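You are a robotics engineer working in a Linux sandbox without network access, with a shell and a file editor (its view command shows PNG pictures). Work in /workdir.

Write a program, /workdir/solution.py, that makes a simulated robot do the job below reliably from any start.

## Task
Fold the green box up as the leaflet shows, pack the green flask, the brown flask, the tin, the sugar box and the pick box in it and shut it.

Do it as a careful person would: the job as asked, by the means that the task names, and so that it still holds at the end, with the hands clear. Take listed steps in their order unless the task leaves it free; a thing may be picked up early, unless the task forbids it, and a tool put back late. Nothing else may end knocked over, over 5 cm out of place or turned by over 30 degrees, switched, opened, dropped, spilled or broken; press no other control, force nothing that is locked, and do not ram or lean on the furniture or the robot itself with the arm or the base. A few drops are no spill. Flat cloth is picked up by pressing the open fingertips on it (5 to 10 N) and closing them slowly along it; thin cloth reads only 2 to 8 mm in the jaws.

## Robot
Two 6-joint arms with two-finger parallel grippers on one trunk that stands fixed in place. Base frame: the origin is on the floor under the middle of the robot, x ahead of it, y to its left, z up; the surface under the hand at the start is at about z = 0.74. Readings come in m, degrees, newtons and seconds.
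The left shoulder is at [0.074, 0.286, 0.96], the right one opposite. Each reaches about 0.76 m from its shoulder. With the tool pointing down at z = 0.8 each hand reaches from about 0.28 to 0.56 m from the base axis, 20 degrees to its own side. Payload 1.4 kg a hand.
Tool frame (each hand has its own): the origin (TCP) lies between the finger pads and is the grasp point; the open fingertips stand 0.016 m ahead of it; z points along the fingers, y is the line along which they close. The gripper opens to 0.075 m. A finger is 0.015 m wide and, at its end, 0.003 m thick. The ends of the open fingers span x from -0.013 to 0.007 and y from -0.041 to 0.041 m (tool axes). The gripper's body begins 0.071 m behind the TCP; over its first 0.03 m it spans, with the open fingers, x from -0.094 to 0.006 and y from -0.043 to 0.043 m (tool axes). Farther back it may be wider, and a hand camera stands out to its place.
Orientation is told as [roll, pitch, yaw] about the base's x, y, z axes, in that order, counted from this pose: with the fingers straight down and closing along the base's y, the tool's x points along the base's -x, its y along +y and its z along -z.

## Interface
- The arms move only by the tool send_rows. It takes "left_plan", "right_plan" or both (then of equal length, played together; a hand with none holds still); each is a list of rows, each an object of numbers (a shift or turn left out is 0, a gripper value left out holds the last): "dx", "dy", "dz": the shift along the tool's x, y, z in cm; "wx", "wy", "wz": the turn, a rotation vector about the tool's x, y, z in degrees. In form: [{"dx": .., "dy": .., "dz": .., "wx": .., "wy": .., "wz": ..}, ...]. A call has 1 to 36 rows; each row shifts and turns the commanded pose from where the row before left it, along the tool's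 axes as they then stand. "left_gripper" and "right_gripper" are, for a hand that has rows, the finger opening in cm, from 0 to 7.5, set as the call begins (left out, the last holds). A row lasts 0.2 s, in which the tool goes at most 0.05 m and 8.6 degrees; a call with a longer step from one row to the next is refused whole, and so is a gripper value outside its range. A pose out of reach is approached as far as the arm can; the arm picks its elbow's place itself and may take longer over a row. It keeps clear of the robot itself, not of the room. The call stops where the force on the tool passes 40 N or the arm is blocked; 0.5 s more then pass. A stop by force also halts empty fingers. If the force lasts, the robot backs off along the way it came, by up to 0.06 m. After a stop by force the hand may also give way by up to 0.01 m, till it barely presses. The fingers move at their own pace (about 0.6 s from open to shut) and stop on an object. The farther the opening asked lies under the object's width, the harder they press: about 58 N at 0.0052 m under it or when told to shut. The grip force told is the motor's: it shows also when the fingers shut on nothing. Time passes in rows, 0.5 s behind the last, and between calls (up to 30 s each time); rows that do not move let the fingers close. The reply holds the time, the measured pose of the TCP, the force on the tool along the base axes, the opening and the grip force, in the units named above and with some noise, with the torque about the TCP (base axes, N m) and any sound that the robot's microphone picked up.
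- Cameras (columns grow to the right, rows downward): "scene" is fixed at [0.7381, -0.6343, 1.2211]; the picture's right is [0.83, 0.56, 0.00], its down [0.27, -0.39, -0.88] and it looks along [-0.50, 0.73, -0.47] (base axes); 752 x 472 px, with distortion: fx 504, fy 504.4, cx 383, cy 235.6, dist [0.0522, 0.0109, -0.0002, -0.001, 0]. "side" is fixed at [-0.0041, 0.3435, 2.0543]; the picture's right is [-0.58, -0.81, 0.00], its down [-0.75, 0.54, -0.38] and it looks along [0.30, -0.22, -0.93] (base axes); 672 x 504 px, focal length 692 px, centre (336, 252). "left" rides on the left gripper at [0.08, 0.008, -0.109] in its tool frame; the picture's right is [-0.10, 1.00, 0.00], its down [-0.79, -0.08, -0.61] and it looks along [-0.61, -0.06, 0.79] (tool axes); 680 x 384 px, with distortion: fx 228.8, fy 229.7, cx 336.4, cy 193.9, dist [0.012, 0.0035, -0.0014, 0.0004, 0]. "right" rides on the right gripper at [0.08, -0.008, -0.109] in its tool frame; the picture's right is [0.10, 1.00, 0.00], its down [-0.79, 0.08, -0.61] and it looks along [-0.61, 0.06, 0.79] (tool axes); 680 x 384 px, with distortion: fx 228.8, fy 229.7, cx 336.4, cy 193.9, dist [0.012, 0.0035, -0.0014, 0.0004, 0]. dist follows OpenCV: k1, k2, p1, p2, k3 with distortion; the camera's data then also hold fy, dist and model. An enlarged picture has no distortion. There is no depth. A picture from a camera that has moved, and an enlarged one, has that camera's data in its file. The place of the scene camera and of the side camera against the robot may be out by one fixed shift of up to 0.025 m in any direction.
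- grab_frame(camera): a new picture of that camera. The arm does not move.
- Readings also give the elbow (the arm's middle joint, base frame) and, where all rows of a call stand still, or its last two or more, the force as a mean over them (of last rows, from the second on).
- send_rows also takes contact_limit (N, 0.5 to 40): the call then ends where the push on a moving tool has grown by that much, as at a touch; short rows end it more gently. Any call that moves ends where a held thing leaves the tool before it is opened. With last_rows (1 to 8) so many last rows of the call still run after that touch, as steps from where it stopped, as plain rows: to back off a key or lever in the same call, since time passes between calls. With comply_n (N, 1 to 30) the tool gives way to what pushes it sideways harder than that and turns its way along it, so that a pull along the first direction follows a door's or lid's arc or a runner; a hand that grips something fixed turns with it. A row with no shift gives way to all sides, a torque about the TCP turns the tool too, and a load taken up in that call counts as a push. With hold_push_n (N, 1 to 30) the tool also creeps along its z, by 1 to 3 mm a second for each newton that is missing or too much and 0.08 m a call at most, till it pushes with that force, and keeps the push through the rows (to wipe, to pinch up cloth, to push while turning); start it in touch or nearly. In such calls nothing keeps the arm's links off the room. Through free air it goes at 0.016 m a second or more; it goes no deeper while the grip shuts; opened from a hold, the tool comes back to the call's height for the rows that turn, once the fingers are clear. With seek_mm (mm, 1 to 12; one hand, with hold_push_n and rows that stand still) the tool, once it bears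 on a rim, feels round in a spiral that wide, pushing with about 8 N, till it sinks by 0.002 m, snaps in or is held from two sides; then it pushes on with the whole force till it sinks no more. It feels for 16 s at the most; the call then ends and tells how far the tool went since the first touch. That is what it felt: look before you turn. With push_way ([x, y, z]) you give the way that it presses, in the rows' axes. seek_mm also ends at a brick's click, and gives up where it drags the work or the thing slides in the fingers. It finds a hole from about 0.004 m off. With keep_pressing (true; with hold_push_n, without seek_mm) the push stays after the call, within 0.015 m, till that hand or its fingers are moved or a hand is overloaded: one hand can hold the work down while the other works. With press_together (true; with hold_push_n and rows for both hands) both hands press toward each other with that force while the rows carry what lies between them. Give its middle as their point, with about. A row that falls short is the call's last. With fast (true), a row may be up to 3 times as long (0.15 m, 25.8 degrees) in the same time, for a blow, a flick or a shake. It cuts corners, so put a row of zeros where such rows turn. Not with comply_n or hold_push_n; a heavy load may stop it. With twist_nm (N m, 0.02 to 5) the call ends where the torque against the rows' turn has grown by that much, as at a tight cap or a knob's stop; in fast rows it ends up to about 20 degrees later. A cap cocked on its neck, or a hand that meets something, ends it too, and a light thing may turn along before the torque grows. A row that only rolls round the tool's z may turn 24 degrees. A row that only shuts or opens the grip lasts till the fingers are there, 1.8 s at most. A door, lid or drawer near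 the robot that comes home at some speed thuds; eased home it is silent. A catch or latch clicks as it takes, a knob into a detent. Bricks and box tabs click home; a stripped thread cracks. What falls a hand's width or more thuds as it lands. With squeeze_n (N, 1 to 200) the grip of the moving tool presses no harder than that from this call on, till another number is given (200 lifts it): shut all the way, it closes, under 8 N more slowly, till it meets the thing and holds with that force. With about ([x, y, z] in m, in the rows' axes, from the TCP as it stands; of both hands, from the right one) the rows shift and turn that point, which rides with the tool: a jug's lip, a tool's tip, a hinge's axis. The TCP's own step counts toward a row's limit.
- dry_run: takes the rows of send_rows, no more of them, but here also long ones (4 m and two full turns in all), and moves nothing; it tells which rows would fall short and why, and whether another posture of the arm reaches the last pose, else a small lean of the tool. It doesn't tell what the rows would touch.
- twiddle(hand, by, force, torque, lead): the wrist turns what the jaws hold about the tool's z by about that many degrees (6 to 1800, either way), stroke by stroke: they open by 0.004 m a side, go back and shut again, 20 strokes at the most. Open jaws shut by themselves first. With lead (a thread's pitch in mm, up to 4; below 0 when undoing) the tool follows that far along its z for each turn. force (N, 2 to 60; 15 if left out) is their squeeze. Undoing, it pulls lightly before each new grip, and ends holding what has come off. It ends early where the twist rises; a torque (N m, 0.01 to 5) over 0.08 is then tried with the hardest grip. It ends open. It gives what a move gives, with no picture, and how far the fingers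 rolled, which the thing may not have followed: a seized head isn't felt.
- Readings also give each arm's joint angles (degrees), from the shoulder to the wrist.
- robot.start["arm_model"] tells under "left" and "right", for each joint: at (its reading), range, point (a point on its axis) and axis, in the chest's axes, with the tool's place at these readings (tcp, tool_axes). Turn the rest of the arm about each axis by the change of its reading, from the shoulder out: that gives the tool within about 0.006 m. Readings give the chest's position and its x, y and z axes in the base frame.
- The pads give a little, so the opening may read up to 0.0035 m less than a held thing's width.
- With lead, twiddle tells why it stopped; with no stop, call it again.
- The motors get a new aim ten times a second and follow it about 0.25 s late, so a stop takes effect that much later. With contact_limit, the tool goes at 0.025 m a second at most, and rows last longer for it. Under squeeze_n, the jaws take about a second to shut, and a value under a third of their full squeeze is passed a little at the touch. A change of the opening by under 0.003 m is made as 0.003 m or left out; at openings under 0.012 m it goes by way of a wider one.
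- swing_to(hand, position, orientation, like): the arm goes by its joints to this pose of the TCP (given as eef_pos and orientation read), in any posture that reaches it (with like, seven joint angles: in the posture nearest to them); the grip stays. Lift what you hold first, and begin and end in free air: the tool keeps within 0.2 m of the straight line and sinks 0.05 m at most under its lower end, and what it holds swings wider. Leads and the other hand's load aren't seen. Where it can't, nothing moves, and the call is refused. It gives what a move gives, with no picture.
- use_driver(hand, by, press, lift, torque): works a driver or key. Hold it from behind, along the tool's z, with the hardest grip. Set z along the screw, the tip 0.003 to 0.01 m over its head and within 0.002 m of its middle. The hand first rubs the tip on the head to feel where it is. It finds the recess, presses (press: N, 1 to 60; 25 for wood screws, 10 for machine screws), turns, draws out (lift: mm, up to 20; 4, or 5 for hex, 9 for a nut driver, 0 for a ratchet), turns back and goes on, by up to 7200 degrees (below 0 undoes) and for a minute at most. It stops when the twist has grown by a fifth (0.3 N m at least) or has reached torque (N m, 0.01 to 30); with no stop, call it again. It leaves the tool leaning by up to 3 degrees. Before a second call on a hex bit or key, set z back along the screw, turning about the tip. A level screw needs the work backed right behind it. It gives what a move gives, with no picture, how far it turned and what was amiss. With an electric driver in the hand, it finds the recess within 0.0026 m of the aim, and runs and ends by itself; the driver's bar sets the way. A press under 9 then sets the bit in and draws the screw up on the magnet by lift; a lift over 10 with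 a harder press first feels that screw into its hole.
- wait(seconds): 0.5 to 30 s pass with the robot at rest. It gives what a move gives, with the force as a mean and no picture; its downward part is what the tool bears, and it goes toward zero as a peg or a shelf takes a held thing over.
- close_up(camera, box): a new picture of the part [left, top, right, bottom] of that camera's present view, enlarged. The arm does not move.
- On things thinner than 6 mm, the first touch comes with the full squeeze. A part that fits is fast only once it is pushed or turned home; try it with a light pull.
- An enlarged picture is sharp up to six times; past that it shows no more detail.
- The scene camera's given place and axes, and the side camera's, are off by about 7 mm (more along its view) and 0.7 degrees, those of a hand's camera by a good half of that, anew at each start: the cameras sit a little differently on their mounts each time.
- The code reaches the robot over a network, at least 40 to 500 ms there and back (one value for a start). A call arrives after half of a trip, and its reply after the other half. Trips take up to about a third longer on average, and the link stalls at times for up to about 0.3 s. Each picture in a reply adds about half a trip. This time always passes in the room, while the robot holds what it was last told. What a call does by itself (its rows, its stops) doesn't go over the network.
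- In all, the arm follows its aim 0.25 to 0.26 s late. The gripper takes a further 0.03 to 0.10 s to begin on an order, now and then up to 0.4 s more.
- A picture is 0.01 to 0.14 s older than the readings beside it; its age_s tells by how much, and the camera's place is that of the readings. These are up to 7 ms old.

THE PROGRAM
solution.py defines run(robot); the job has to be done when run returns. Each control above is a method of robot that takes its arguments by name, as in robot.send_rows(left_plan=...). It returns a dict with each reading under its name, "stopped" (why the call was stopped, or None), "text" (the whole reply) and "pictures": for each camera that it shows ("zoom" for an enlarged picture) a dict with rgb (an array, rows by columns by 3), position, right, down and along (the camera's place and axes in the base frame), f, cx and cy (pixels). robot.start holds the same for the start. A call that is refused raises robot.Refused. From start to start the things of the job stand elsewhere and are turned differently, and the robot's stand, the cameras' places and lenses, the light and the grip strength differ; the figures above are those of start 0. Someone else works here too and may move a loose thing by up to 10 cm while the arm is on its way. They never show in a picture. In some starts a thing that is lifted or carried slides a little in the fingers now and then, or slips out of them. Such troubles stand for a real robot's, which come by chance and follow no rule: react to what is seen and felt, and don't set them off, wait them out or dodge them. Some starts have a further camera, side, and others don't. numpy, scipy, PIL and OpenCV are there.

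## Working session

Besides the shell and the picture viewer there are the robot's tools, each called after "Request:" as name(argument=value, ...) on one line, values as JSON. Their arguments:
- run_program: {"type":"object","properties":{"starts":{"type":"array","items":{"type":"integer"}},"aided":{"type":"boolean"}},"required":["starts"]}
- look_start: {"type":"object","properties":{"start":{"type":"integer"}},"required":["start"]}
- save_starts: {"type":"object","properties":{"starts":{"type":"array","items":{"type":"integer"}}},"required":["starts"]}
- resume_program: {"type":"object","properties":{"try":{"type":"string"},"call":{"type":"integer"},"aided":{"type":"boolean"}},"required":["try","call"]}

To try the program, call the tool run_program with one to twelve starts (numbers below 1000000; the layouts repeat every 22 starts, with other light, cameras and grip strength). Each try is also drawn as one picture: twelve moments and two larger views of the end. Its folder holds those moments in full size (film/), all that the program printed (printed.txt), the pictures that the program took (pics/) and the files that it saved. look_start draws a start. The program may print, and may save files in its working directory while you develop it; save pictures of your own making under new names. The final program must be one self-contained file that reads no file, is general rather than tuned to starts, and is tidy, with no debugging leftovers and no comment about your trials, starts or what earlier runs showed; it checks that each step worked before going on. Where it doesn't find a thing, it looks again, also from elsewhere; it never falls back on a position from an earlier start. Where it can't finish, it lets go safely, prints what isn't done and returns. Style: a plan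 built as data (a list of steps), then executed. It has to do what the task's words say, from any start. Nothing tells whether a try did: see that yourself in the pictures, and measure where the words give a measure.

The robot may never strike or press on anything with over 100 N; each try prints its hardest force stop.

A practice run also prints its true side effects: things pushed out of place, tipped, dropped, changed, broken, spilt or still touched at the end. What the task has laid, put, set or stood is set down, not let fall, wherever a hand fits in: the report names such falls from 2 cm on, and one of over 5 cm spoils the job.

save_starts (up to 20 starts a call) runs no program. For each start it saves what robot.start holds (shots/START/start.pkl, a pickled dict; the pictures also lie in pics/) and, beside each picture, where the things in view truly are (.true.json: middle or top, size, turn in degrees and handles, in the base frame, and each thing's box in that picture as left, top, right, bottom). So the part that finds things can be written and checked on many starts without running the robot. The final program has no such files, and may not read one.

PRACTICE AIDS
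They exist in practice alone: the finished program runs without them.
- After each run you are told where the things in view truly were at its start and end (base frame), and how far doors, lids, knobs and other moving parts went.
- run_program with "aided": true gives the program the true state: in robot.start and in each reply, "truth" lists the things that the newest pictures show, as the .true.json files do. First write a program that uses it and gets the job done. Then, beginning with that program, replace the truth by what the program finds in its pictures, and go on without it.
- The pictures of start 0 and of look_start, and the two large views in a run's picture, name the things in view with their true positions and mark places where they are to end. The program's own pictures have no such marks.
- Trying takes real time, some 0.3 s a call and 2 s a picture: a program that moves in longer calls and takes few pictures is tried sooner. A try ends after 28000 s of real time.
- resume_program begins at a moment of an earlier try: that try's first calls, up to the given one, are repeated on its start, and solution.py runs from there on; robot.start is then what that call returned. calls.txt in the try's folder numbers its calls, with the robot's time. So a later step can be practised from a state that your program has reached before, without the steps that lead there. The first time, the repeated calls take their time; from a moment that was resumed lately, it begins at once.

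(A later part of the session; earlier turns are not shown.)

```bash
cd /workdir && cat dev/mk.sh && wc -l src/*.py && cat src/g_folding.py
```

```text
#!/bin/bash
# mk.sh final | mk.sh [LAST] [RUNDIR FIRST] [extra.py]
cd /workdir; cat src/*.py > solution.py
[ "$1" = final ] && exit
cat dev/rig.py >> solution.py
if [ -n "$2" ]; then d=$(basename $(ls -d runs/$2*)); echo "RESUME, FIRST, LAST = '$d/ck_$3.pkl', $3, ${1:-None}" >> solution.py; echo $d $(grep " CK $3\$" runs/$d/trace.txt); else echo "RESUME, FIRST, LAST = None, 0, ${1:-None}" >> solution.py; fi
[ -n "$4" ] && cat $4 >> solution.py
python -m py_compile solution.py
  246 src/a_geometry.py
  132 src/b_box.py
  239 src/c_seeing.py
  146 src/d_goods.py
  154 src/e_hands.py
  224 src/f_bench.py
  320 src/g_folding.py
  300 src/h_packing.py
   70 src/i_plan.py
 1831 total
# ---------------------------------------------------------------- folding

# How a panel is folded: the box's station and the view that shows the fold; the hand, its place along the crease
# and its attitude; where and how the other hand braces; the angle to bend it to at first and at most,
# and the force that this takes; and the angle that it should spring back to.
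Fold = namedtuple("Fold", "station view hand along attitude brace peak most need rest")
FOLDS = {
    "far": Fold("far", "walls", "left", -.02, (270,), ((-.03, -.19), (330, -7, -14)), 147, 151, 3.5, 87),
    "near": Fold("near", "walls", "left", -.02, (270,), ((0, -.19), (180, -21, -21)), 147, 151, 3.5, 87),
    "top": Fold("middle", "whole", "left", -.025, (180,), LID_BRACE, 136, 150, 3.5, 72),
    "front": Fold("middle", "whole", "left", -.02, (180,), LID_BRACE, 92, 92, 3.5, 90),
    "far wing": Fold("far", "wings", "left", -.215, (270,), ((-.07, -.31), (330, -10, -15)), 146, 158, 5, 86),
    "near wing": Fold("near", "wings", "left", -.228, (255,), ((.07, -.31), (225, -15, -25)), 146, 158, 5, 86),
    "flap": Fold("middle", "flap", "right", -.02, (180, -15, -10), ((0, 0), (180, 0, 5)), 116, 130, 5, 66)}
LENGTHS = {"top": .0572, "front": .057}       # with what hangs on them
LOCKED = {"far": 89, "near": 89, "far front ear": 90, "near front ear": 90, "front": 90, "top": 85, "inner": 94}
HEM = np.array([-.015, .0785, .055])          # where the fingers take the double wall, and its height
LIFTED = 8                                    # the angle from which a finger gets behind a panel
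EARS_STOP = 138                               # where a side's ears meet the flat walls


class Folder(Bench):
    """Folds the blank. The card springs back, so each crease is bent past its angle and held there."""

    def crease(self, name, along, **angles):
        crease = Crease(frames(np.eye(4), {**self.angles, **angles}), name, along)
        crease.length = LENGTHS.get(name, crease.length)
        return crease

    def greatest(self, at, angles):
        """The first of the angles at which the left hand reaches the pose, else the last."""
        return next((a for a in angles if self.arm["left"].joints_for(self.B @ at(a))[1] > 1), angles[-1])

    def pinch(self, name, slide=.008):
        """Takes the flat panel between its edge and its crease and rolls it up a little."""
        fold = FOLDS[name]
        crease, R = self.crease(name, fold.along), attitude(fold.attitude[0])
        side, width = np.sign(R[:, 1] @ crease.flat), crease.length + .009
        press = -20 * UP - (7 if "right" in self.braced else 4.5) * crease.flat

        def bearing(inner):
            return 0, -side * inner * width / 2, TIP[2]

        def outside(gap, z=0):
            tip = crease.at + crease.flat * (crease.length + gap) + UP * (z - THICK / 2)
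            return tip_pose(rot(crease.axis, -6) @ R, tip, side * width / 2)

        def rolled(angle, z=0):
            tip = crease.at - crease.flat * .009 + UP * (z + THICK / 2)
            return tip_pose(rot(crease.axis, angle) @ R, tip, -side * width / 2)

        def rolling(angle, rest=0):
            return Way(rolled(angle), press, rest=rest, at=bearing(np.interp(angle, (-4, -1), (.4, 1))))

        self.approach("left", outside(slide, .02), width)
        peak = self.greatest(lambda angle: rolled(angle, .01), range(42, 27, -2))
        self.work("left", Way(outside(slide), speed=.03), Way(force=-4 * UP, at=bearing(-1)),
                  Way(outside(-.001), -4 * (UP + crease.flat), .03, rest=1, at=bearing(-1)))
        self.work("left", Way(rolled(-4), press, at=bearing(.4)))
        self.work("left", Way(force=press, rest=3, at=bearing(.4)), width=crease.length - .006, squeeze_n=11)
        self.work("left", *map(rolling, range(-3, 5)))
        self.work("left", *map(rolling, (6, 9, *np.linspace(12, peak, 10))), rolling(peak, 8),
                  width=crease.length - .02, squeeze_n=13)
        self.work("left", Way(at=bearing(1)), Way(rolled(peak, .01)), Way(rolled(peak / 2, .03)), Way(rolled(0, .04)),
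                  width=.075, squeeze_n=200)
        self.angles[name] = 12

    def lift_edge(self, name, slide=.008):
        """Pinches a panel up until a finger can get behind it."""
        fold = FOLDS[name]
        self.station(fold.station)
        for _ in range(3):
            if self.angles[name] >= LIFTED:
                return
            self.brace("right", *fold.brace) if fold.hand == "left" else self.park("right")
            self.angles[name] = 0
            self.pinch(name, slide)
            self.survey(fold.view, name)
        if self.angles[name] < LIFTED:
            raise Trouble(f"the {name} panel slips from the fingers")

    def sweep(self, name, peak, stay=False):
        """Pushes a raised panel round its crease with the inside of one finger; tells how far it was bent."""
        fold = FOLDS[name]
        h, crease, R = fold.hand, self.crease(name, fold.along), attitude(*fold.attitude)
        start, need, length = self.angles[name], fold.need, crease.length
        finger = 0, np.sign(R[:, 1] @ crease.flat) * .0375, TIP[2]
        clear, first_depth = (.015, .004) if stay else (.009, min(.013, length * np.sin(np.radians(start))))

        def at(angle, gap=0):
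            if angle < 89:
                depth = np.interp(angle, (50, 89), (first_depth, .013)) if stay else first_depth
                tip = crease.at + crease.out(angle) * length + crease.flat * (gap + .001) - UP * depth
            else:
                tip = crease.at + crease.out(angle) * (length - .012) - crease.inward(angle) * (THICK / 2 + gap)
            return tip_pose(R, tip, finger[1])

        def pushing(angle, speed=.05):
            force = crease.inward(angle) * need * min(1, .2 + (angle - start) / 50)
            return Way(at(angle), force - crease.out(angle) * np.interp(angle, (45, 80), (3.5, 2 * stay)), speed, at=finger)

        def reached():
            tip = apply(inv(self.B) @ self.now(h), finger) - crease.at
            return np.degrees(np.arctan2(tip @ UP, tip @ crease.flat) + THICK / 2 / (length - .012))

        self.approach(h, shifted(at(start, clear), .015 * UP), .075)
        ways, last = [Way(at(start, clear), speed=.04), pushing(start, .03)], start
        stiff = name in ("far", "near")
        for end in (peak,) if stay else (100, 120, min(peak, EARS_STOP)) if stiff else np.linspace(100, peak, 3):
            self.work(h, *ways, *map(pushing, np.linspace(last, end, int(abs(end - last) / 15) + 2)[1:]))
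            ways, last, need = [], end, np.clip(self.B[:3, :3] @ crease.inward(end) @ self.felt(h), 1, 8)
        if stay:
            return reached()
        way = crease.inward(163 if stiff else peak)
        for force in (8, 16, 21, 25, 28, 31, 33) if stiff else need + np.arange(4):
            self.work(h, Way(at(peak), way * force, .03, rest=3, at=finger),
                      Way(at(peak - 3 * stiff), way * min(force, 8), .03, rest=1, at=finger))
            if reached() > peak - 2:
                break
        self.dwell(8)
        peak = reached()
        back = [Way(at(a, .002), crease.inward(a) * need * (a - 90) / (last - 90), .06, at=finger)
                for a in np.linspace(last, 90, 4)[1:]]
        self.work(h, *back, Way(at(90, .015)), Way(shifted(at(90, .015), .04 * UP)))
        self.angles[name] = SET * peak
        return peak

    def fold(self, name):
        """Folds a panel up, and bends it farther as long as it springs back too much."""
        fold = FOLDS[name]
        other, peak = "right" if fold.hand == "left" else "left", fold.peak
        for _ in range(3):
            if self.angles[name] > fold.rest - 4:
                break
            self.lift_edge(name)
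            self.brace(other, *fold.brace)
            reached = self.sweep(name, peak)
            if other == "left":
                self.park("right")
            self.survey(fold.view, name)
            if self.angles[name] > fold.rest - 20:
                peak = np.clip(reached + (fold.rest - self.angles[name]) / SET, fold.peak - 10, fold.most)

    def turn_ear(self, name, peak=150):
        """Takes an ear between the fingers and turns it in about its crease."""
        side = name.split()[0]
        s = 1 if side == "far" else -1
        crease, start = self.crease(name, s * .1424, **{side: 90}), self.angles[name]

        def at(angle, z=0):
            tip = crease.at + crease.out(angle) * (.039 + s * .003) + UP * z
            return tip_pose(tool(-UP, s * crease.out(max(angle, 0))), tip)

        self.approach("left", at(start, .03), .035)
        self.work("left", Way(at(start), speed=.05))
        self.work("left", Way(), width=.004)
        self.work("left", *(Way(at(angle)) for angle in np.linspace(start, peak, 12)[1:]))
        self.dwell(5)
        self.work("left", *(Way(at(angle)) for angle in np.linspace(peak, 86, 6)[1:]))
        self.work("left", Way(), Way(at(86, .04)), width=.016)
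        self.angles[name] = SET * peak

    def press_ear(self, name, peak=161):
        """Presses a turned ear on toward its side wall with the shut fingers."""
        side = name.split()[0]
        s = 1 if side == "far" else -1
        crease, start = self.crease(name, s * .1454, **{side: 89}), min(self.angles[name], 83)

        def at(angle, gap=0, z=0, push=0):
            tip = crease.at + crease.out(angle) * (.034 + s * .004) - crease.inward(angle) * (.008 + gap) + UP * z
            return Way(tip_pose(tool(-UP, s * crease.out(angle)), tip), crease.inward(angle) * push)

        self.approach("left", at(start, .009, .025).pose, 0)
        self.work("left", at(start, .009), at(start),
                  *(at(a, push=np.interp(a, (start, peak), (.5, 1.5))) for a in np.linspace(start, peak, 8)[1:]))
        self.dwell(5)
        self.work("left", *map(at, np.linspace(peak, 85, 5)[1:]), at(85, .005), at(85, .005, .035))
        self.angles[name] = SET * peak

    def square_ear(self, name):
        """Turns an ear in, or presses it on if it has been turned before."""
        self.station("middle")
        self.brace("right", *LID_BRACE)
        (self.turn_ear if self.angles[name] < 65 else self.press_ear)(name)
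        self.survey("walls", name, name.split()[0])

    def fold_ear(self, name):
        """Turns an ear in until it stays nearly square."""
        for _ in range(3):
            if self.angles[name] < 78:
                self.square_ear(name)

    def crease_top(self, lean=32):
        """Slides a finger under the inner wall, clamps it with the strip and rolls both round the wall's top crease."""
        root = PANELS["top"].at + (-.025, 0, 0)

        def under(away, width, z=0, push=0, down=0, rest=0, lean=lean):
            T = tip_pose(rot((1, 0, 0), -lean) @ attitude(180), root + (0, away, z), width / 2)
            return Way(T, np.array([0, -push, -down]), .04, rest=rest, at=(0, width / 2, TIP[2]))

        def rolled(angle, down=8, width=.003, z=0, rest=0):
            T = tip_pose(rot((1, 0, 0), angle) @ attitude(180), root + (0, .002, THICK / 2 + z), -width / 2)
            return Way(T, -down * UP, .03, rest=rest, at=(0, -width / 2, TIP[2]))

        self.lift_edge("top")
        self.brace("right", *LID_BRACE)
        first = self.greatest(lambda angle: under(.066, .03, .02, lean=angle + 2).pose, range(lean, 15, -2))
        self.approach("left", under(.066, .03, .02, lean=first).pose, .03)
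        self.work("left", under(.066, .03, .001, lean=first), under(.05, .03, 0, 4, 3, lean=first), under(.009, .03, 0, 4, 3))
        self.work("left", under(.007, .014, 0, 3, 4), under(.007, .014, 0, 5, 8, 2), width=.014)
        self.work("left", rolled(-lean, rest=5), width=0, squeeze_n=45)
        clamped = .0008 < self.width("left") < .007
        if clamped:
            self.work("left", *map(rolled, np.linspace(-lean, 28, 16)[1:]))
            self.dwell(6)
            self.work("left", rolled(14, 2), rolled(0, 0, .024, .004), width=.024, squeeze_n=200)
        self.work("left", Way(rest=1), rolled(0, 0, .024, .075)._replace(speed=.08), width=.024, squeeze_n=200)
        self.angles.update({"top": 55, "inner": 10} if clamped else {"top": 15})
        self.survey("whole", "top")

    def roll_front(self):
        """Raises the front wall and rolls the inner wall over the ears, till the fingers stand astride both."""
        def at(roll, width, z, push=0, down=0, finger=1):
            T = tip_pose(rot((1, 0, 0), -roll) @ attitude(180), (HEM[0], .0832, z), width / 2)
            return Way(T, np.array([0, -push, -down]), .04, at=(0, finger * width / 2, TIP[2]))

        self.lift_edge("front", max(.02, .008 + LENGTHS["top"] * np.cos(np.radians(self.angles["top"] - 12))))
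        self.brace("right", *LID_BRACE)
        self.sweep("front", 92, stay=True)
        roll = self.greatest(lambda angle: at(angle, .038, .044).pose, range(45, 34, -2))
        self.work("left", at(roll, .075, .046, 6.5, 2.5), at(roll, .075, .046, 6.5, 2.5))
        for width in (.062, .05, .038):
            self.work("left", at(roll, width, .046, 6, 2), width=width)
            if self.width("left") > width + .003 or self.reply["left_gripper_force"] > 9:
                self.work("left", at(roll, .075, .046, 4), Way(shifted(at(25, .075, .046).pose, (0, .04, .01))), width=.075)
                raise Trouble("the inner wall is caught between the fingers")
        self.work("left", at(20, .038, .044, 4, 2), at(0, .038, .042, 1, 4), at(0, .038, .032, 0, 4),
                  at(0, .038, .002, 0, 4, -1))
        if apply(self.now("left"), TIP)[2] > FLOOR + .016:
            raise Trouble("the inner wall does not go down")
        for width in (.03, .022):
            self.work("left", at(0, width, .002, 0, 1, -1), width=width)

    def lock_front(self):
        """Squeezes the double wall shut, draws its tabs into their slots and presses them home from above."""
        def astride(lean=0, z=.003, down=1, rest=0):
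            T = hinged((1, 0, 0), lean, HEM / (1, 1, 2)) @ tip_pose(attitude(180), (*HEM[:2], z))
            return Way(T, -down * UP, .06, rest=rest)

        if self.angles["front"] < 80:
            self.roll_front()
        else:
            self.brace("right", *LID_BRACE)
            self.approach("left", astride(z=.075).pose, .03)
            self.work("left", astride())
        for squeeze in (25, 45):
            self.work("left", astride(rest=7), width=0, squeeze_n=squeeze)
            if self.width("left") < .012:
                break
        else:
            raise Trouble("the double wall does not shut")
        self.work("left", *(astride(lean, down=10, rest=1) for lean in (0, 4, 8, 11)))
        self.work("left", Way(force=-4 * UP, rest=1), astride(4), astride(z=.075), width=.03, squeeze_n=200)
        self.angles.update(LOCKED)
        self.survey("whole", "front")
        if self.angles["front"] < 80:
            self.angles.update(top=65, inner=45)
            raise Trouble("the front wall has sprung open")
        T = tip_pose(attitude(90), HEM + (.015, -.002, .002))
        self.approach("left", shifted(T, .018 * UP), .075)
        self.work("left", Way(T, speed=.03), Way(force=-11 * UP, rest=1), Way(force=-21 * UP, rest=3), Way(),
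                  Way(shifted(T, .025 * UP)))
        if not self.clicks:
            raise Trouble("the tabs have not clicked home")
        self.angles.update(LOCKED)
        self.locked = True

    def fold_back(self, peak=72):
        """Tips the tray by its front wall over toward the lid, which stays on the table."""
        def tipped(B, angle):
            return B @ planar(0, .0011 * angle, 0) @ hinged((1, 0, 0), angle, PANELS["back"].at) @ FRONT_GRIP

        self.station("middle")
        self.park("right")
        self.grip_front()
        self.go({"left": [Way(tipped(self.B, angle), -2 * UP) for angle in (10, 20, 30, 45, 60, peak)]})
        self.dwell(6)
        to = planar(self.B[0, 3], .31, FLOOR)
        self.go({"left": [Way(tipped(blend(to, self.B, a / peak), a)) for a in np.linspace(peak, 0, 6)[1:]]})
        self.B, self.angles["back"] = to, 26
        self.release_front()
        self.survey("whole", "back")

    @staticmethod
    def behind_lid(back, lid, radius=.133, gap=0):
        """The right hand's pose with its shut fingers behind the lid, at a distance from the lid's crease."""
        def out(angle):
            return np.array([0, -np.cos(np.radians(angle)), np.sin(np.radians(angle))])

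        edge, slope = PANELS["back"].at + .053 * out(back) + .1529 * out(back + lid), max(back + lid, 60)
        tip = edge - (.1529 - radius) * out(slope) + (.0045 + gap) * out(slope - 90)
        return tip_pose(attitude(180, -25, -47), tip + (-.03, 0, 0))

    def raise_lid(self, peak=25):
        """Holds the tray and pushes the back wall upright and the lid a little over."""
        back, lid = self.angles["back"], self.angles["lid"]
        self.grip_front()
        self.carry_front(planar(self.B[0, 3], .3, FLOOR))
        self.travel("right", self.B @ self.behind_lid(back, lid, gap=.025), 0)
        self.work("right", *(Way(self.behind_lid(a, lid), speed=.08) for a in np.linspace(back, 90, 6)),
                  *(Way(self.behind_lid(90, a), speed=.08) for a in np.linspace(lid, peak, 3)[1:]))
        self.dwell(6)
        self.work("right", *(Way(self.behind_lid(a, peak * (a - 45) / 45)) for a in np.linspace(90, 45, 5)[1:]),
                  Way(self.behind_lid(45, 0, gap=.03)))
        self.angles.update(back=43, lid=7)
        self.park("right")
        self.release_front()
        self.survey("whole", "back", "lid")
```

```bash
cd /workdir && cat src/e_hands.py src/f_bench.py
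```

```text
# ---------------------------------------------------------------- moving the hands

# A stretch of a hand's path: the pose at its end (None to stay), the force that the fingers are to exert
# there, the speed, whether the joints take the shortest way, the rows of rest after it, and where the force bears.
Way = namedtuple("Way", "pose force speed free rest at", defaults=(None, np.zeros(3), .1, False, 0, TIP))


class Hands:
    """Moves the hands along true poses, making up for the friction and the give of the joints."""

    def __init__(self, robot):
        self.robot, self.reply, self.clicks, self.carried = robot, robot.start, 0, None
        self.arm = {h: Arm(h) for h in HANDS}
        self.sent, self.aim, self.lead, self.load = {}, {}, {}, {}
        for h in HANDS:
            self.resync(h)

    def resync(self, h):
        self.sent[h], self.aim[h] = read_pose(self.reply, h), self.joints(h)
        self.lead[h], self.load[h] = np.zeros(6), np.r_[0, 0, 0, TIP]

    def joints(self, h):
        return ik(h, read_pose(self.reply, h))[0]

    def now(self, h):
        return self.arm[h].true_pose(self.joints(h))

    def goal(self, h):
        return self.arm[h].true_pose(self.aim[h])

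    def width(self, h):
        return self.reply[h + "_gripper_width"]

    def felt(self, h):
        """The force that the fingers exert, as the give of the joints tells it."""
        q = self.joints(h)
        T, points, axes = chain(h, q)
        trail, sag = friction(h, q, self.load[h])
        give = ik(h, self.sent[h])[0] - q - self.lead[h] * trail + sag
        yielding = np.degrees(np.cross(axes, apply(T, self.load[h][3:]) - points) / STIFFNESS[:, None])
        return np.linalg.lstsq(yielding / trail[:, None], give / trail, rcond=None)[0]

    def command(self, h, q, load, rate=0):
        """The pose to ask for so that the joints come to q under that load."""
        trail, sag = friction(h, q, load)
        q = q + self.lead[h] * trail - sag + strain(h, q, load) + LATER * rate
        return fk(h, np.clip(q, LIMITS[:, 0] + .3, LIMITS[:, 1] - .3))

    def track(self, h, ways):
        """The joint angles and the load for each row along the ways."""
        rows, last = [(self.aim[h], self.load[h])], self.goal(h)
        for way in ways:
            to, (q0, load0) = last if way.pose is None else way.pose, rows[-1]
            if way.free:
                q1, margin = self.arm[h].joints_for(to)
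                count = int(np.abs((q1 - q0) / [4, 4, 5, 6, 6, 8]).max()) + 1
                part = [(q, margin) for q in np.linspace(q0, q1, count + 1)[1:]]
            else:
                distance, angle = apart(last, to)
                count = int(max(distance / way.speed, angle / 35, np.linalg.norm(way.force - load0[:3]) / 35) / .2) + 1
                part = [self.arm[h].joints_for(blend(last, to, (k + 1) / count)) for k in range(count)]
            if min(margin for _, margin in part) < -4:
                raise Trouble(f"the {h} hand does not reach so far")
            rows += [(q, load0 + (np.r_[way.force, way.at] - load0) * (k + 1) / count) for k, (q, _) in enumerate(part)]
            rows += rows[-1:] * way.rest
            last = to
        return rows[1:]

    def go(self, ways, widths=None, **options):
        """Moves each hand along its list of ways, both at once, and sets the given openings."""
        tracks = {h: self.track(h, ways[h]) for h in ways}
        count = max(map(len, tracks.values()))
        poses = {h: [] for h in tracks}
        for h, rows in tracks.items():
            rows = rows + rows[-1:] * (count + 1 - len(rows))
            for (q, load), (after, _) in zip(rows, rows[1:]):
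                self.lead[h] = np.clip(self.lead[h] + 6 * (q - self.aim[h]), -1, 1)
                self.aim[h], self.load[h] = q, load
                poses[h].append(self.command(h, q, load, (after - q) / .2))
        options.update({h + "_gripper": float(np.clip(w * 100, 0, 7.5)) for h, w in (widths or {}).items()})
        self.send(poses, options)

    def send(self, poses, options):
        rows, last = [], self.sent
        for row in zip(*poses.values()):
            row = dict(zip(poses, row))
            count = int(max(max(np.divide(apart(last[h], row[h]), (.048, 8.4))) for h in row)) + 1
            rows += [{h: blend(last[h], row[h], (k + 1) / count) for h in row} for k in range(count)]
            last = row
        for first in range(0, len(rows), 36):
            part = rows[first:first + 36]
            steps = {h: [inv(a[h]) @ b[h] for a, b in zip([self.sent] + part, part)] for h in poses}
            reply = self.robot.send_rows(**options, **{h + "_plan": [
                dict(zip(("dx", "dy", "dz", "wx", "wy", "wz"), map(float, [*D[:3, 3] * 100, *rotvec(D[:3, :3])])))
                for D in steps[h]] for h in steps})
            self.sent = {**self.sent, **part[-1]}
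            self.take(reply)
            stop = self.reply["stopped"]
            if stop and "left the tool" in stop and not self.carried:
                done = first + int(re.search(r"row (\d+)", stop).group(1)) - 1
                rest = {h: [row.get(h, self.sent[h]) for row in rows[done:]] for h in HANDS}
                self.sent = {h: read_pose(self.reply, h) for h in HANDS}
                return self.send({h: [blend(self.sent[h], rest[h][0], t) for t in (.3, .6)] + rest[h] for h in HANDS}, options)
            why = stop or next((line for line in self.reply["text"].splitlines() if "out of reach" in line), None)
            if why:
                for h in HANDS if stop else poses:
                    self.resync(h)
                raise Trouble(why)

    def take(self, reply):
        self.reply = reply
        self.clicks += str(reply.get("heard")).count("click")

    def anchor(self, h):
        """Sets the robot's own aim, which a stop may have shifted, to the pose last sent."""
        T = self.sent[h]
        orientation = Rotation.from_matrix(T[:3, :3] @ DOWN).as_euler("xyz", degrees=True)
        self.take(self.robot.swing_to(hand=h, position=T[:3, 3].tolist(), orientation=orientation.tolist(),
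                                      like=list(self.reply[h + "_joint angles"])))

    def dwell(self, seconds):
        self.take(self.robot.wait(seconds=seconds))

    def settle(self, h):
        """Works off what the friction has left of the way."""
        if apart(self.now(h), self.goal(h))[0] > .03:
            self.resync(h)
            self.anchor(h)
            raise Trouble(f"the {h} hand is held up")
        for _ in range(2):
            if apart(self.now(h), self.goal(h))[0] > .0025:
                short = self.aim[h] - self.joints(h)
                more = self.lead[h] + short / friction(h, self.aim[h], self.load[h])[0]
                turned = np.where(short * self.lead[h] > 0, more, np.sign(short) * .75)
                self.lead[h] = np.where(np.abs(short) < .1, self.lead[h], turned)
                self.send({h: [self.command(h, self.aim[h], self.load[h])] * 2}, {})

    def eased(self, h, T):
        """T, leaning about the fingertips toward the shoulder as far as the arm needs."""
        tip = apply(T, TIP)
        for lean in range(0, 60, 2):
            leaning = tip_pose(rot(np.cross(tip - foot(h), UP), lean) @ T[:3, :3], tip)
            q = self.arm[h].joints_for(leaning)[0]
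            if q[2] > 38 and q[3] < 84:
                break
        return leaning

    def over(self, h, T, height):
        """The ways up from where the hand is, across at that height over the table, and down to T."""
        def high(T):
            return self.eased(h, shifted(T, UP * max(0, TABLE + height - apply(T, TIP)[2])))
        return [Way(), Way(high(self.goal(h))), Way(high(T), free=True), Way(T, speed=.08)]


# ---------------------------------------------------------------- finding and shifting the box

FLOOR = TABLE + THICK / 2
PARKING = {"left": tip_pose(attitude(200), (.3, .47, .94)), "right": tip_pose(attitude(180), (.33, -.3, .95))}
VIEWS = {"whole": tip_pose(attitude(180), (-.07, -.03, .21)), "walls": tip_pose(attitude(90), (0, .03, .21)),
         "wings": tip_pose(attitude(90, 0, 10), (0, -.1, .2)), "flap": tip_pose(attitude(90, 0, 15), (0, -.2, .2))}
# Views to calibrate from: the fingertips' place in the box's frame, and the hand's spin, sideways lean and outward tilt.
FIRST_LESSONS = {"left": [(-.06, .05, .12, 0, 0, 15), (0, -.05, .1, 60, 0, 10)]}
LESSONS = {"left": [(-.06, .05, .12, 0, 0, 15), (.1, -.02, .1, 85, 0, 10), (-.1, -.05, .1, 85, 0, 10),
                    (0, -.1, .1, -75, 20, 10), (.1, -.2, .1, 0, -25, 35), (0, .03, .2, -90, 0, 0)],
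           "right": [(-.08, -.3, .14, 0, 0, 25), (-.03, -.25, .1, 70, 0, 30), (0, -.2, .1, -70, 15, 35),
                     (0, -.15, .1, 0, -20, 45)]}
FRONT_GRIP = tip_pose(attitude(180, -15), (0, .0783, .026))
LID_BRACE = (-.02, -.26), (180, -10, -15)
BODY = .234       # the least x that a hand may be sent to


class Bench(Hands):
    """Knows where the box stands and how it is folded, and shifts it to where the hands reach it well."""

    def __init__(self, robot):
        super().__init__(robot)
        self.B, self.angles, self.locked = None, dict(FLAT), False
        self.room, self.body, self.braced, self.packed = None, BODY, {}, {}

    def sight(self, camera, goods_hide=False):
        picture = self.robot.grab_frame(camera=camera)["pictures"][camera]
        C = self.now(camera) @ self.arm[camera].mount() if camera in HANDS else camera_pose(picture)
        hiding = [apply(self.now(h), piece) for h in HANDS for piece in hand_hulls(self.width(h))]
        hiding += [apply(self.B @ X, GOODS[name].hull) for name, X in self.packed.items() if goods_hide]
        if self.carried:
            h, name, X = self.carried
            hiding.append(apply(self.now(h) @ X, GOODS[name].hull))
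        return Sight(picture, C, hiding)

    def clearance(self):
        """The height at which a hand passes over the box."""
        F = frames(np.eye(4), self.angles)
        return .03 + max(.02, *(apply(F[name], panel.outline)[:, 2].max() for name, panel in PANELS.items()))

    def placed(self, ways):
        return [way._replace(pose=None if way.pose is None else self.B @ way.pose, force=self.B[:3, :3] @ way.force)
                for way in ways]

    def work(self, h, *ways, width=None, **options):
        """Moves a hand along ways that are given in the box's frame."""
        self.go({h: self.placed(ways)}, None if width is None else {h: width}, **options)

    def travel(self, h, T, width=None, height=None):
        """Brings a hand over the box to a pose; the opening changes only once the fingers are clear."""
        self.braced.pop(h, None)
        height = height or self.clearance()
        ways = self.over(h, T, height)
        if width is None:
            return self.go({h: ways})
        if abs(width - self.width(h)) > .003 and apply(self.goal(h), TIP)[2] < TABLE + height - .02:
            self.go({h: ways[:2]})
            ways = ways[2:]
        self.go({h: ways}, {h: width}, squeeze_n=200)

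    def park(self, h):
        if apart(self.goal(h), PARKING[h])[0] > .02:
            self.travel(h, self.eased(h, PARKING[h]), height=self.B is None and .1)

    def look(self, h, changed=(), search=False):
        """Takes the box's place and the changed folds from a hand's picture; tells whether it shows the box so."""
        sight = self.sight(h, goods_hide=True)
        spread = {name: 15 if name in changed else 3 if abs(angle) > 5 else 1 for name, angle in self.angles.items()}

        def fitted(place, angles=self.angles):
            fit = sight.fit(sight.C, place, angles, spread)
            if not changed:
                return fit
            folds = sight.refold(fit.camera, fit.place, fit.angles, changed)
            return max(fit, sight.fit(sight.C, fit.place, folds, spread, (5, 3, 3)), key=lambda f: f.merit)

        fits = [fitted(self.B)]
        if "lid" in changed:
            fits.append(fitted(self.B, {**self.angles, **{name: SET * self.angles[name] for name in changed}}))
        if search and max(fit.share for fit in fits) < .7:
            fits += map(fitted, sight.search(self.B, self.angles)[:4])
        fit = max(fits, key=lambda f: f.merit)
        if fit.sound:
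            self.B = fit.place
            self.angles.update({name: fit.angles[name] for name in changed if fit.doubt[name] < 6 and -9 < fit.angles[name] < 112})
        return fit.sound

    def survey(self, view="whole", *changed):
        """Looks the box over with the left hand, from elsewhere too if need be."""
        for view in (view, "walls" if view == "whole" else "whole"):
            self.travel("left", self.eased("left", self.B @ VIEWS[view]), 0)
            if self.look("left", changed, search=True):
                return
        raise Trouble("the box is not to be seen")

    def approach(self, h, T, width=None, height=None):
        """Brings a hand to a pose in the box's frame, and sees from there that the box has not been moved."""
        before = self.B
        self.travel(h, self.B @ T, width, height)
        if not self.look(h) or apart(before, self.B)[0] > .02:
            self.park(h)
            self.survey()
            if apart(before, self.B)[0] > .02:
                raise Trouble("the box has been moved")
            self.park("left")
            self.travel(h, self.B @ T, width)
        self.work(h, Way(T, speed=.03))
        self.settle(h)

    def brace(self, h, at, lean):
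        """Holds the card down on the table with shut fingers."""
        if self.braced.get(h) != (at, lean):
            T = self.eased(h, self.B @ tip_pose(attitude(*lean), (*at, THICK / 2)))
            self.travel(h, shifted(T, .012 * UP), 0)
            self.go({h: [Way(T, speed=.03), Way(force=-20 * UP, rest=1)]})
            self.braced[h] = at, lean

    def find_flat(self):
        """Finds the flat blank roughly, with whichever camera shows it."""
        for camera in ("scene", "left", "side", "right"):
            if camera in self.robot.start["pictures"]:
                sight = self.sight(camera)
                seen_from = find_blank(sight)
                if seen_from is not None:
                    B = sight.C @ inv(seen_from)
                    return planar(B[0, 3], B[1, 3], FLOOR, yaw_of(B))
        raise Trouble("the blank is not to be seen")

    def learn(self, h, T):
        self.travel(h, self.eased(h, T), 0, .09)
        sight = self.sight(h)
        seen_from = find_blank(sight, self.B)
        if seen_from is None and not self.arm[h].seen:
            seen_from = find_blank(sight)
        if seen_from is not None:
            if h == "left" and not self.arm[h].seen:
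                self.B = shifted(self.B, (sight.C - self.B @ seen_from)[:3, 3] * [1, 1, 0])
            self.arm[h].learn(self.joints(h), self.B @ seen_from)

    def calibrate(self, lessons):
        """Learns where the hands truly are from their views of the flat blank."""
        self.arm["left"].seen = []
        self.learn("left", self.B @ VIEWS["whole"])
        for h, views in lessons.items():
            for *place, spin, lean, tilt in views:
                tip = apply(self.B, place)
                out = unit((tip - foot(h)) * [1, 1, 0])
                self.learn(h, tip_pose(rot(np.cross(out, UP), tilt) @ rot(out, lean) @ rot(UP, spin) @ tool(-UP, -out), tip))
            if len(self.arm[h].seen) < min(len(views), 4):
                raise Trouble(f"the {h} hand's camera does not show the blank")
            if "right" in lessons:
                self.park(h)
        before = self.B
        self.survey()
        if apart(before, self.B)[0] > .006:
            raise Trouble("the blank has been moved")

    def set_up(self):
        """Finds the blank, draws it in front of the left arm and calibrates both arms on it."""
        self.arm = {h: Arm(h) for h in HANDS}
        self.B = self.find_flat()
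        self.calibrate(FIRST_LESSONS)
        if self.room is None:
            near = min(apply(self.B, panel.outline)[:, 0].min() for panel in PANELS.values())
            self.room = near, self.B[0, 3] + .215
        self.station("far")
        self.calibrate(LESSONS)

    def station(self, side, y=.35, yaw=0):
        """Shifts the box so that the left hand can work on its far side, its near side or its middle."""
        arm, (table_edge, leaflet) = self.arm["left"], self.room
        far = min(foot("left")[0] + arm.x[6] / 1000 + .513, leaflet) - .16
        q = arm.joints_for(tip_pose(rot((0, 1, 0), -4) @ attitude(270), (.28, y, TABLE)))[0]
        sent = self.command("left", q, np.r_[5, 0, -20, TIP])[0, 3]
        near, least = max(.28 + self.body - sent + .128, table_edge + .16), max(.37, table_edge + .1)
        low, high = {"far": (min(least, far - .03), far), "near": (near, max(near + .03, .45)),
                     "middle": (min(least, far - .01), far + .02)}[side]
        for _ in range(8):
            askew = (yaw_of(self.B) - yaw + 180) % 360 - 180
            if low <= self.B[0, 3] <= high and abs(self.B[1, 3] - y) < .018 and abs(askew) <= (3 if self.locked else 14):
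                return
            if abs(askew) > 14 and not self.locked and abs(self.B[1, 3] - y) < .05:
                self.brace("right", *LID_BRACE)
                self.drag(self.B @ hinged(UP, -np.clip(askew, -18, 18), np.array([*LID_BRACE[0], 0])))
                self.park("right")
            else:
                self.park("right")
                to = planar(np.clip(self.B[0, 3], low + .015, high - .015), y, FLOOR, yaw)
                (self.slide if self.locked else self.drag)(to)
            self.survey()
        raise Trouble("the box does not come to its place")

    def drag(self, to):
        """Draws the blank over the table with the fingertips pressed on its base."""
        T, down = tip_pose(attitude(180), (0, 0, THICK / 2)), -20 * UP
        self.approach("left", shifted(T, .02 * UP), .075)
        pull = down + 10 * unit((to - self.B)[:3, 3])
        self.work("left", Way(T, speed=.03), Way(force=down, rest=1))
        self.go({"left": [Way(force=pull), Way(to @ T, pull, .06, rest=1), Way(force=down), Way(),
                          Way(shifted(to @ T, .03 * UP))]})
        self.B = blend(self.B, to, .9)

    def grip_front(self):
        self.approach("left", shifted(FRONT_GRIP, .045 * UP), .035)
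        self.work("left", Way(FRONT_GRIP, speed=.05))
        self.work("left", Way(rest=5), width=0, squeeze_n=30)
        if not .004 < self.width("left") < .016:
            raise Trouble("the front wall is not between the fingers")

    def carry_front(self, to):
        shares = np.linspace(0, 1, int(apart(self.B, to)[1] / 15) + 2)[1:]
        self.go({"left": [Way(blend(self.B, to, t) @ FRONT_GRIP, -2 * UP, .06) for t in shares] + [Way(force=-2 * UP)]})
        self.B = to

    def release_front(self):
        self.work("left", Way(rest=2), Way(shifted(FRONT_GRIP, .06 * UP)), width=.035, squeeze_n=200)

    def slide(self, to):
        """Slides the folded tray over the table by its front wall."""
        self.grip_front()
        self.carry_front(to)
        self.release_front()
```

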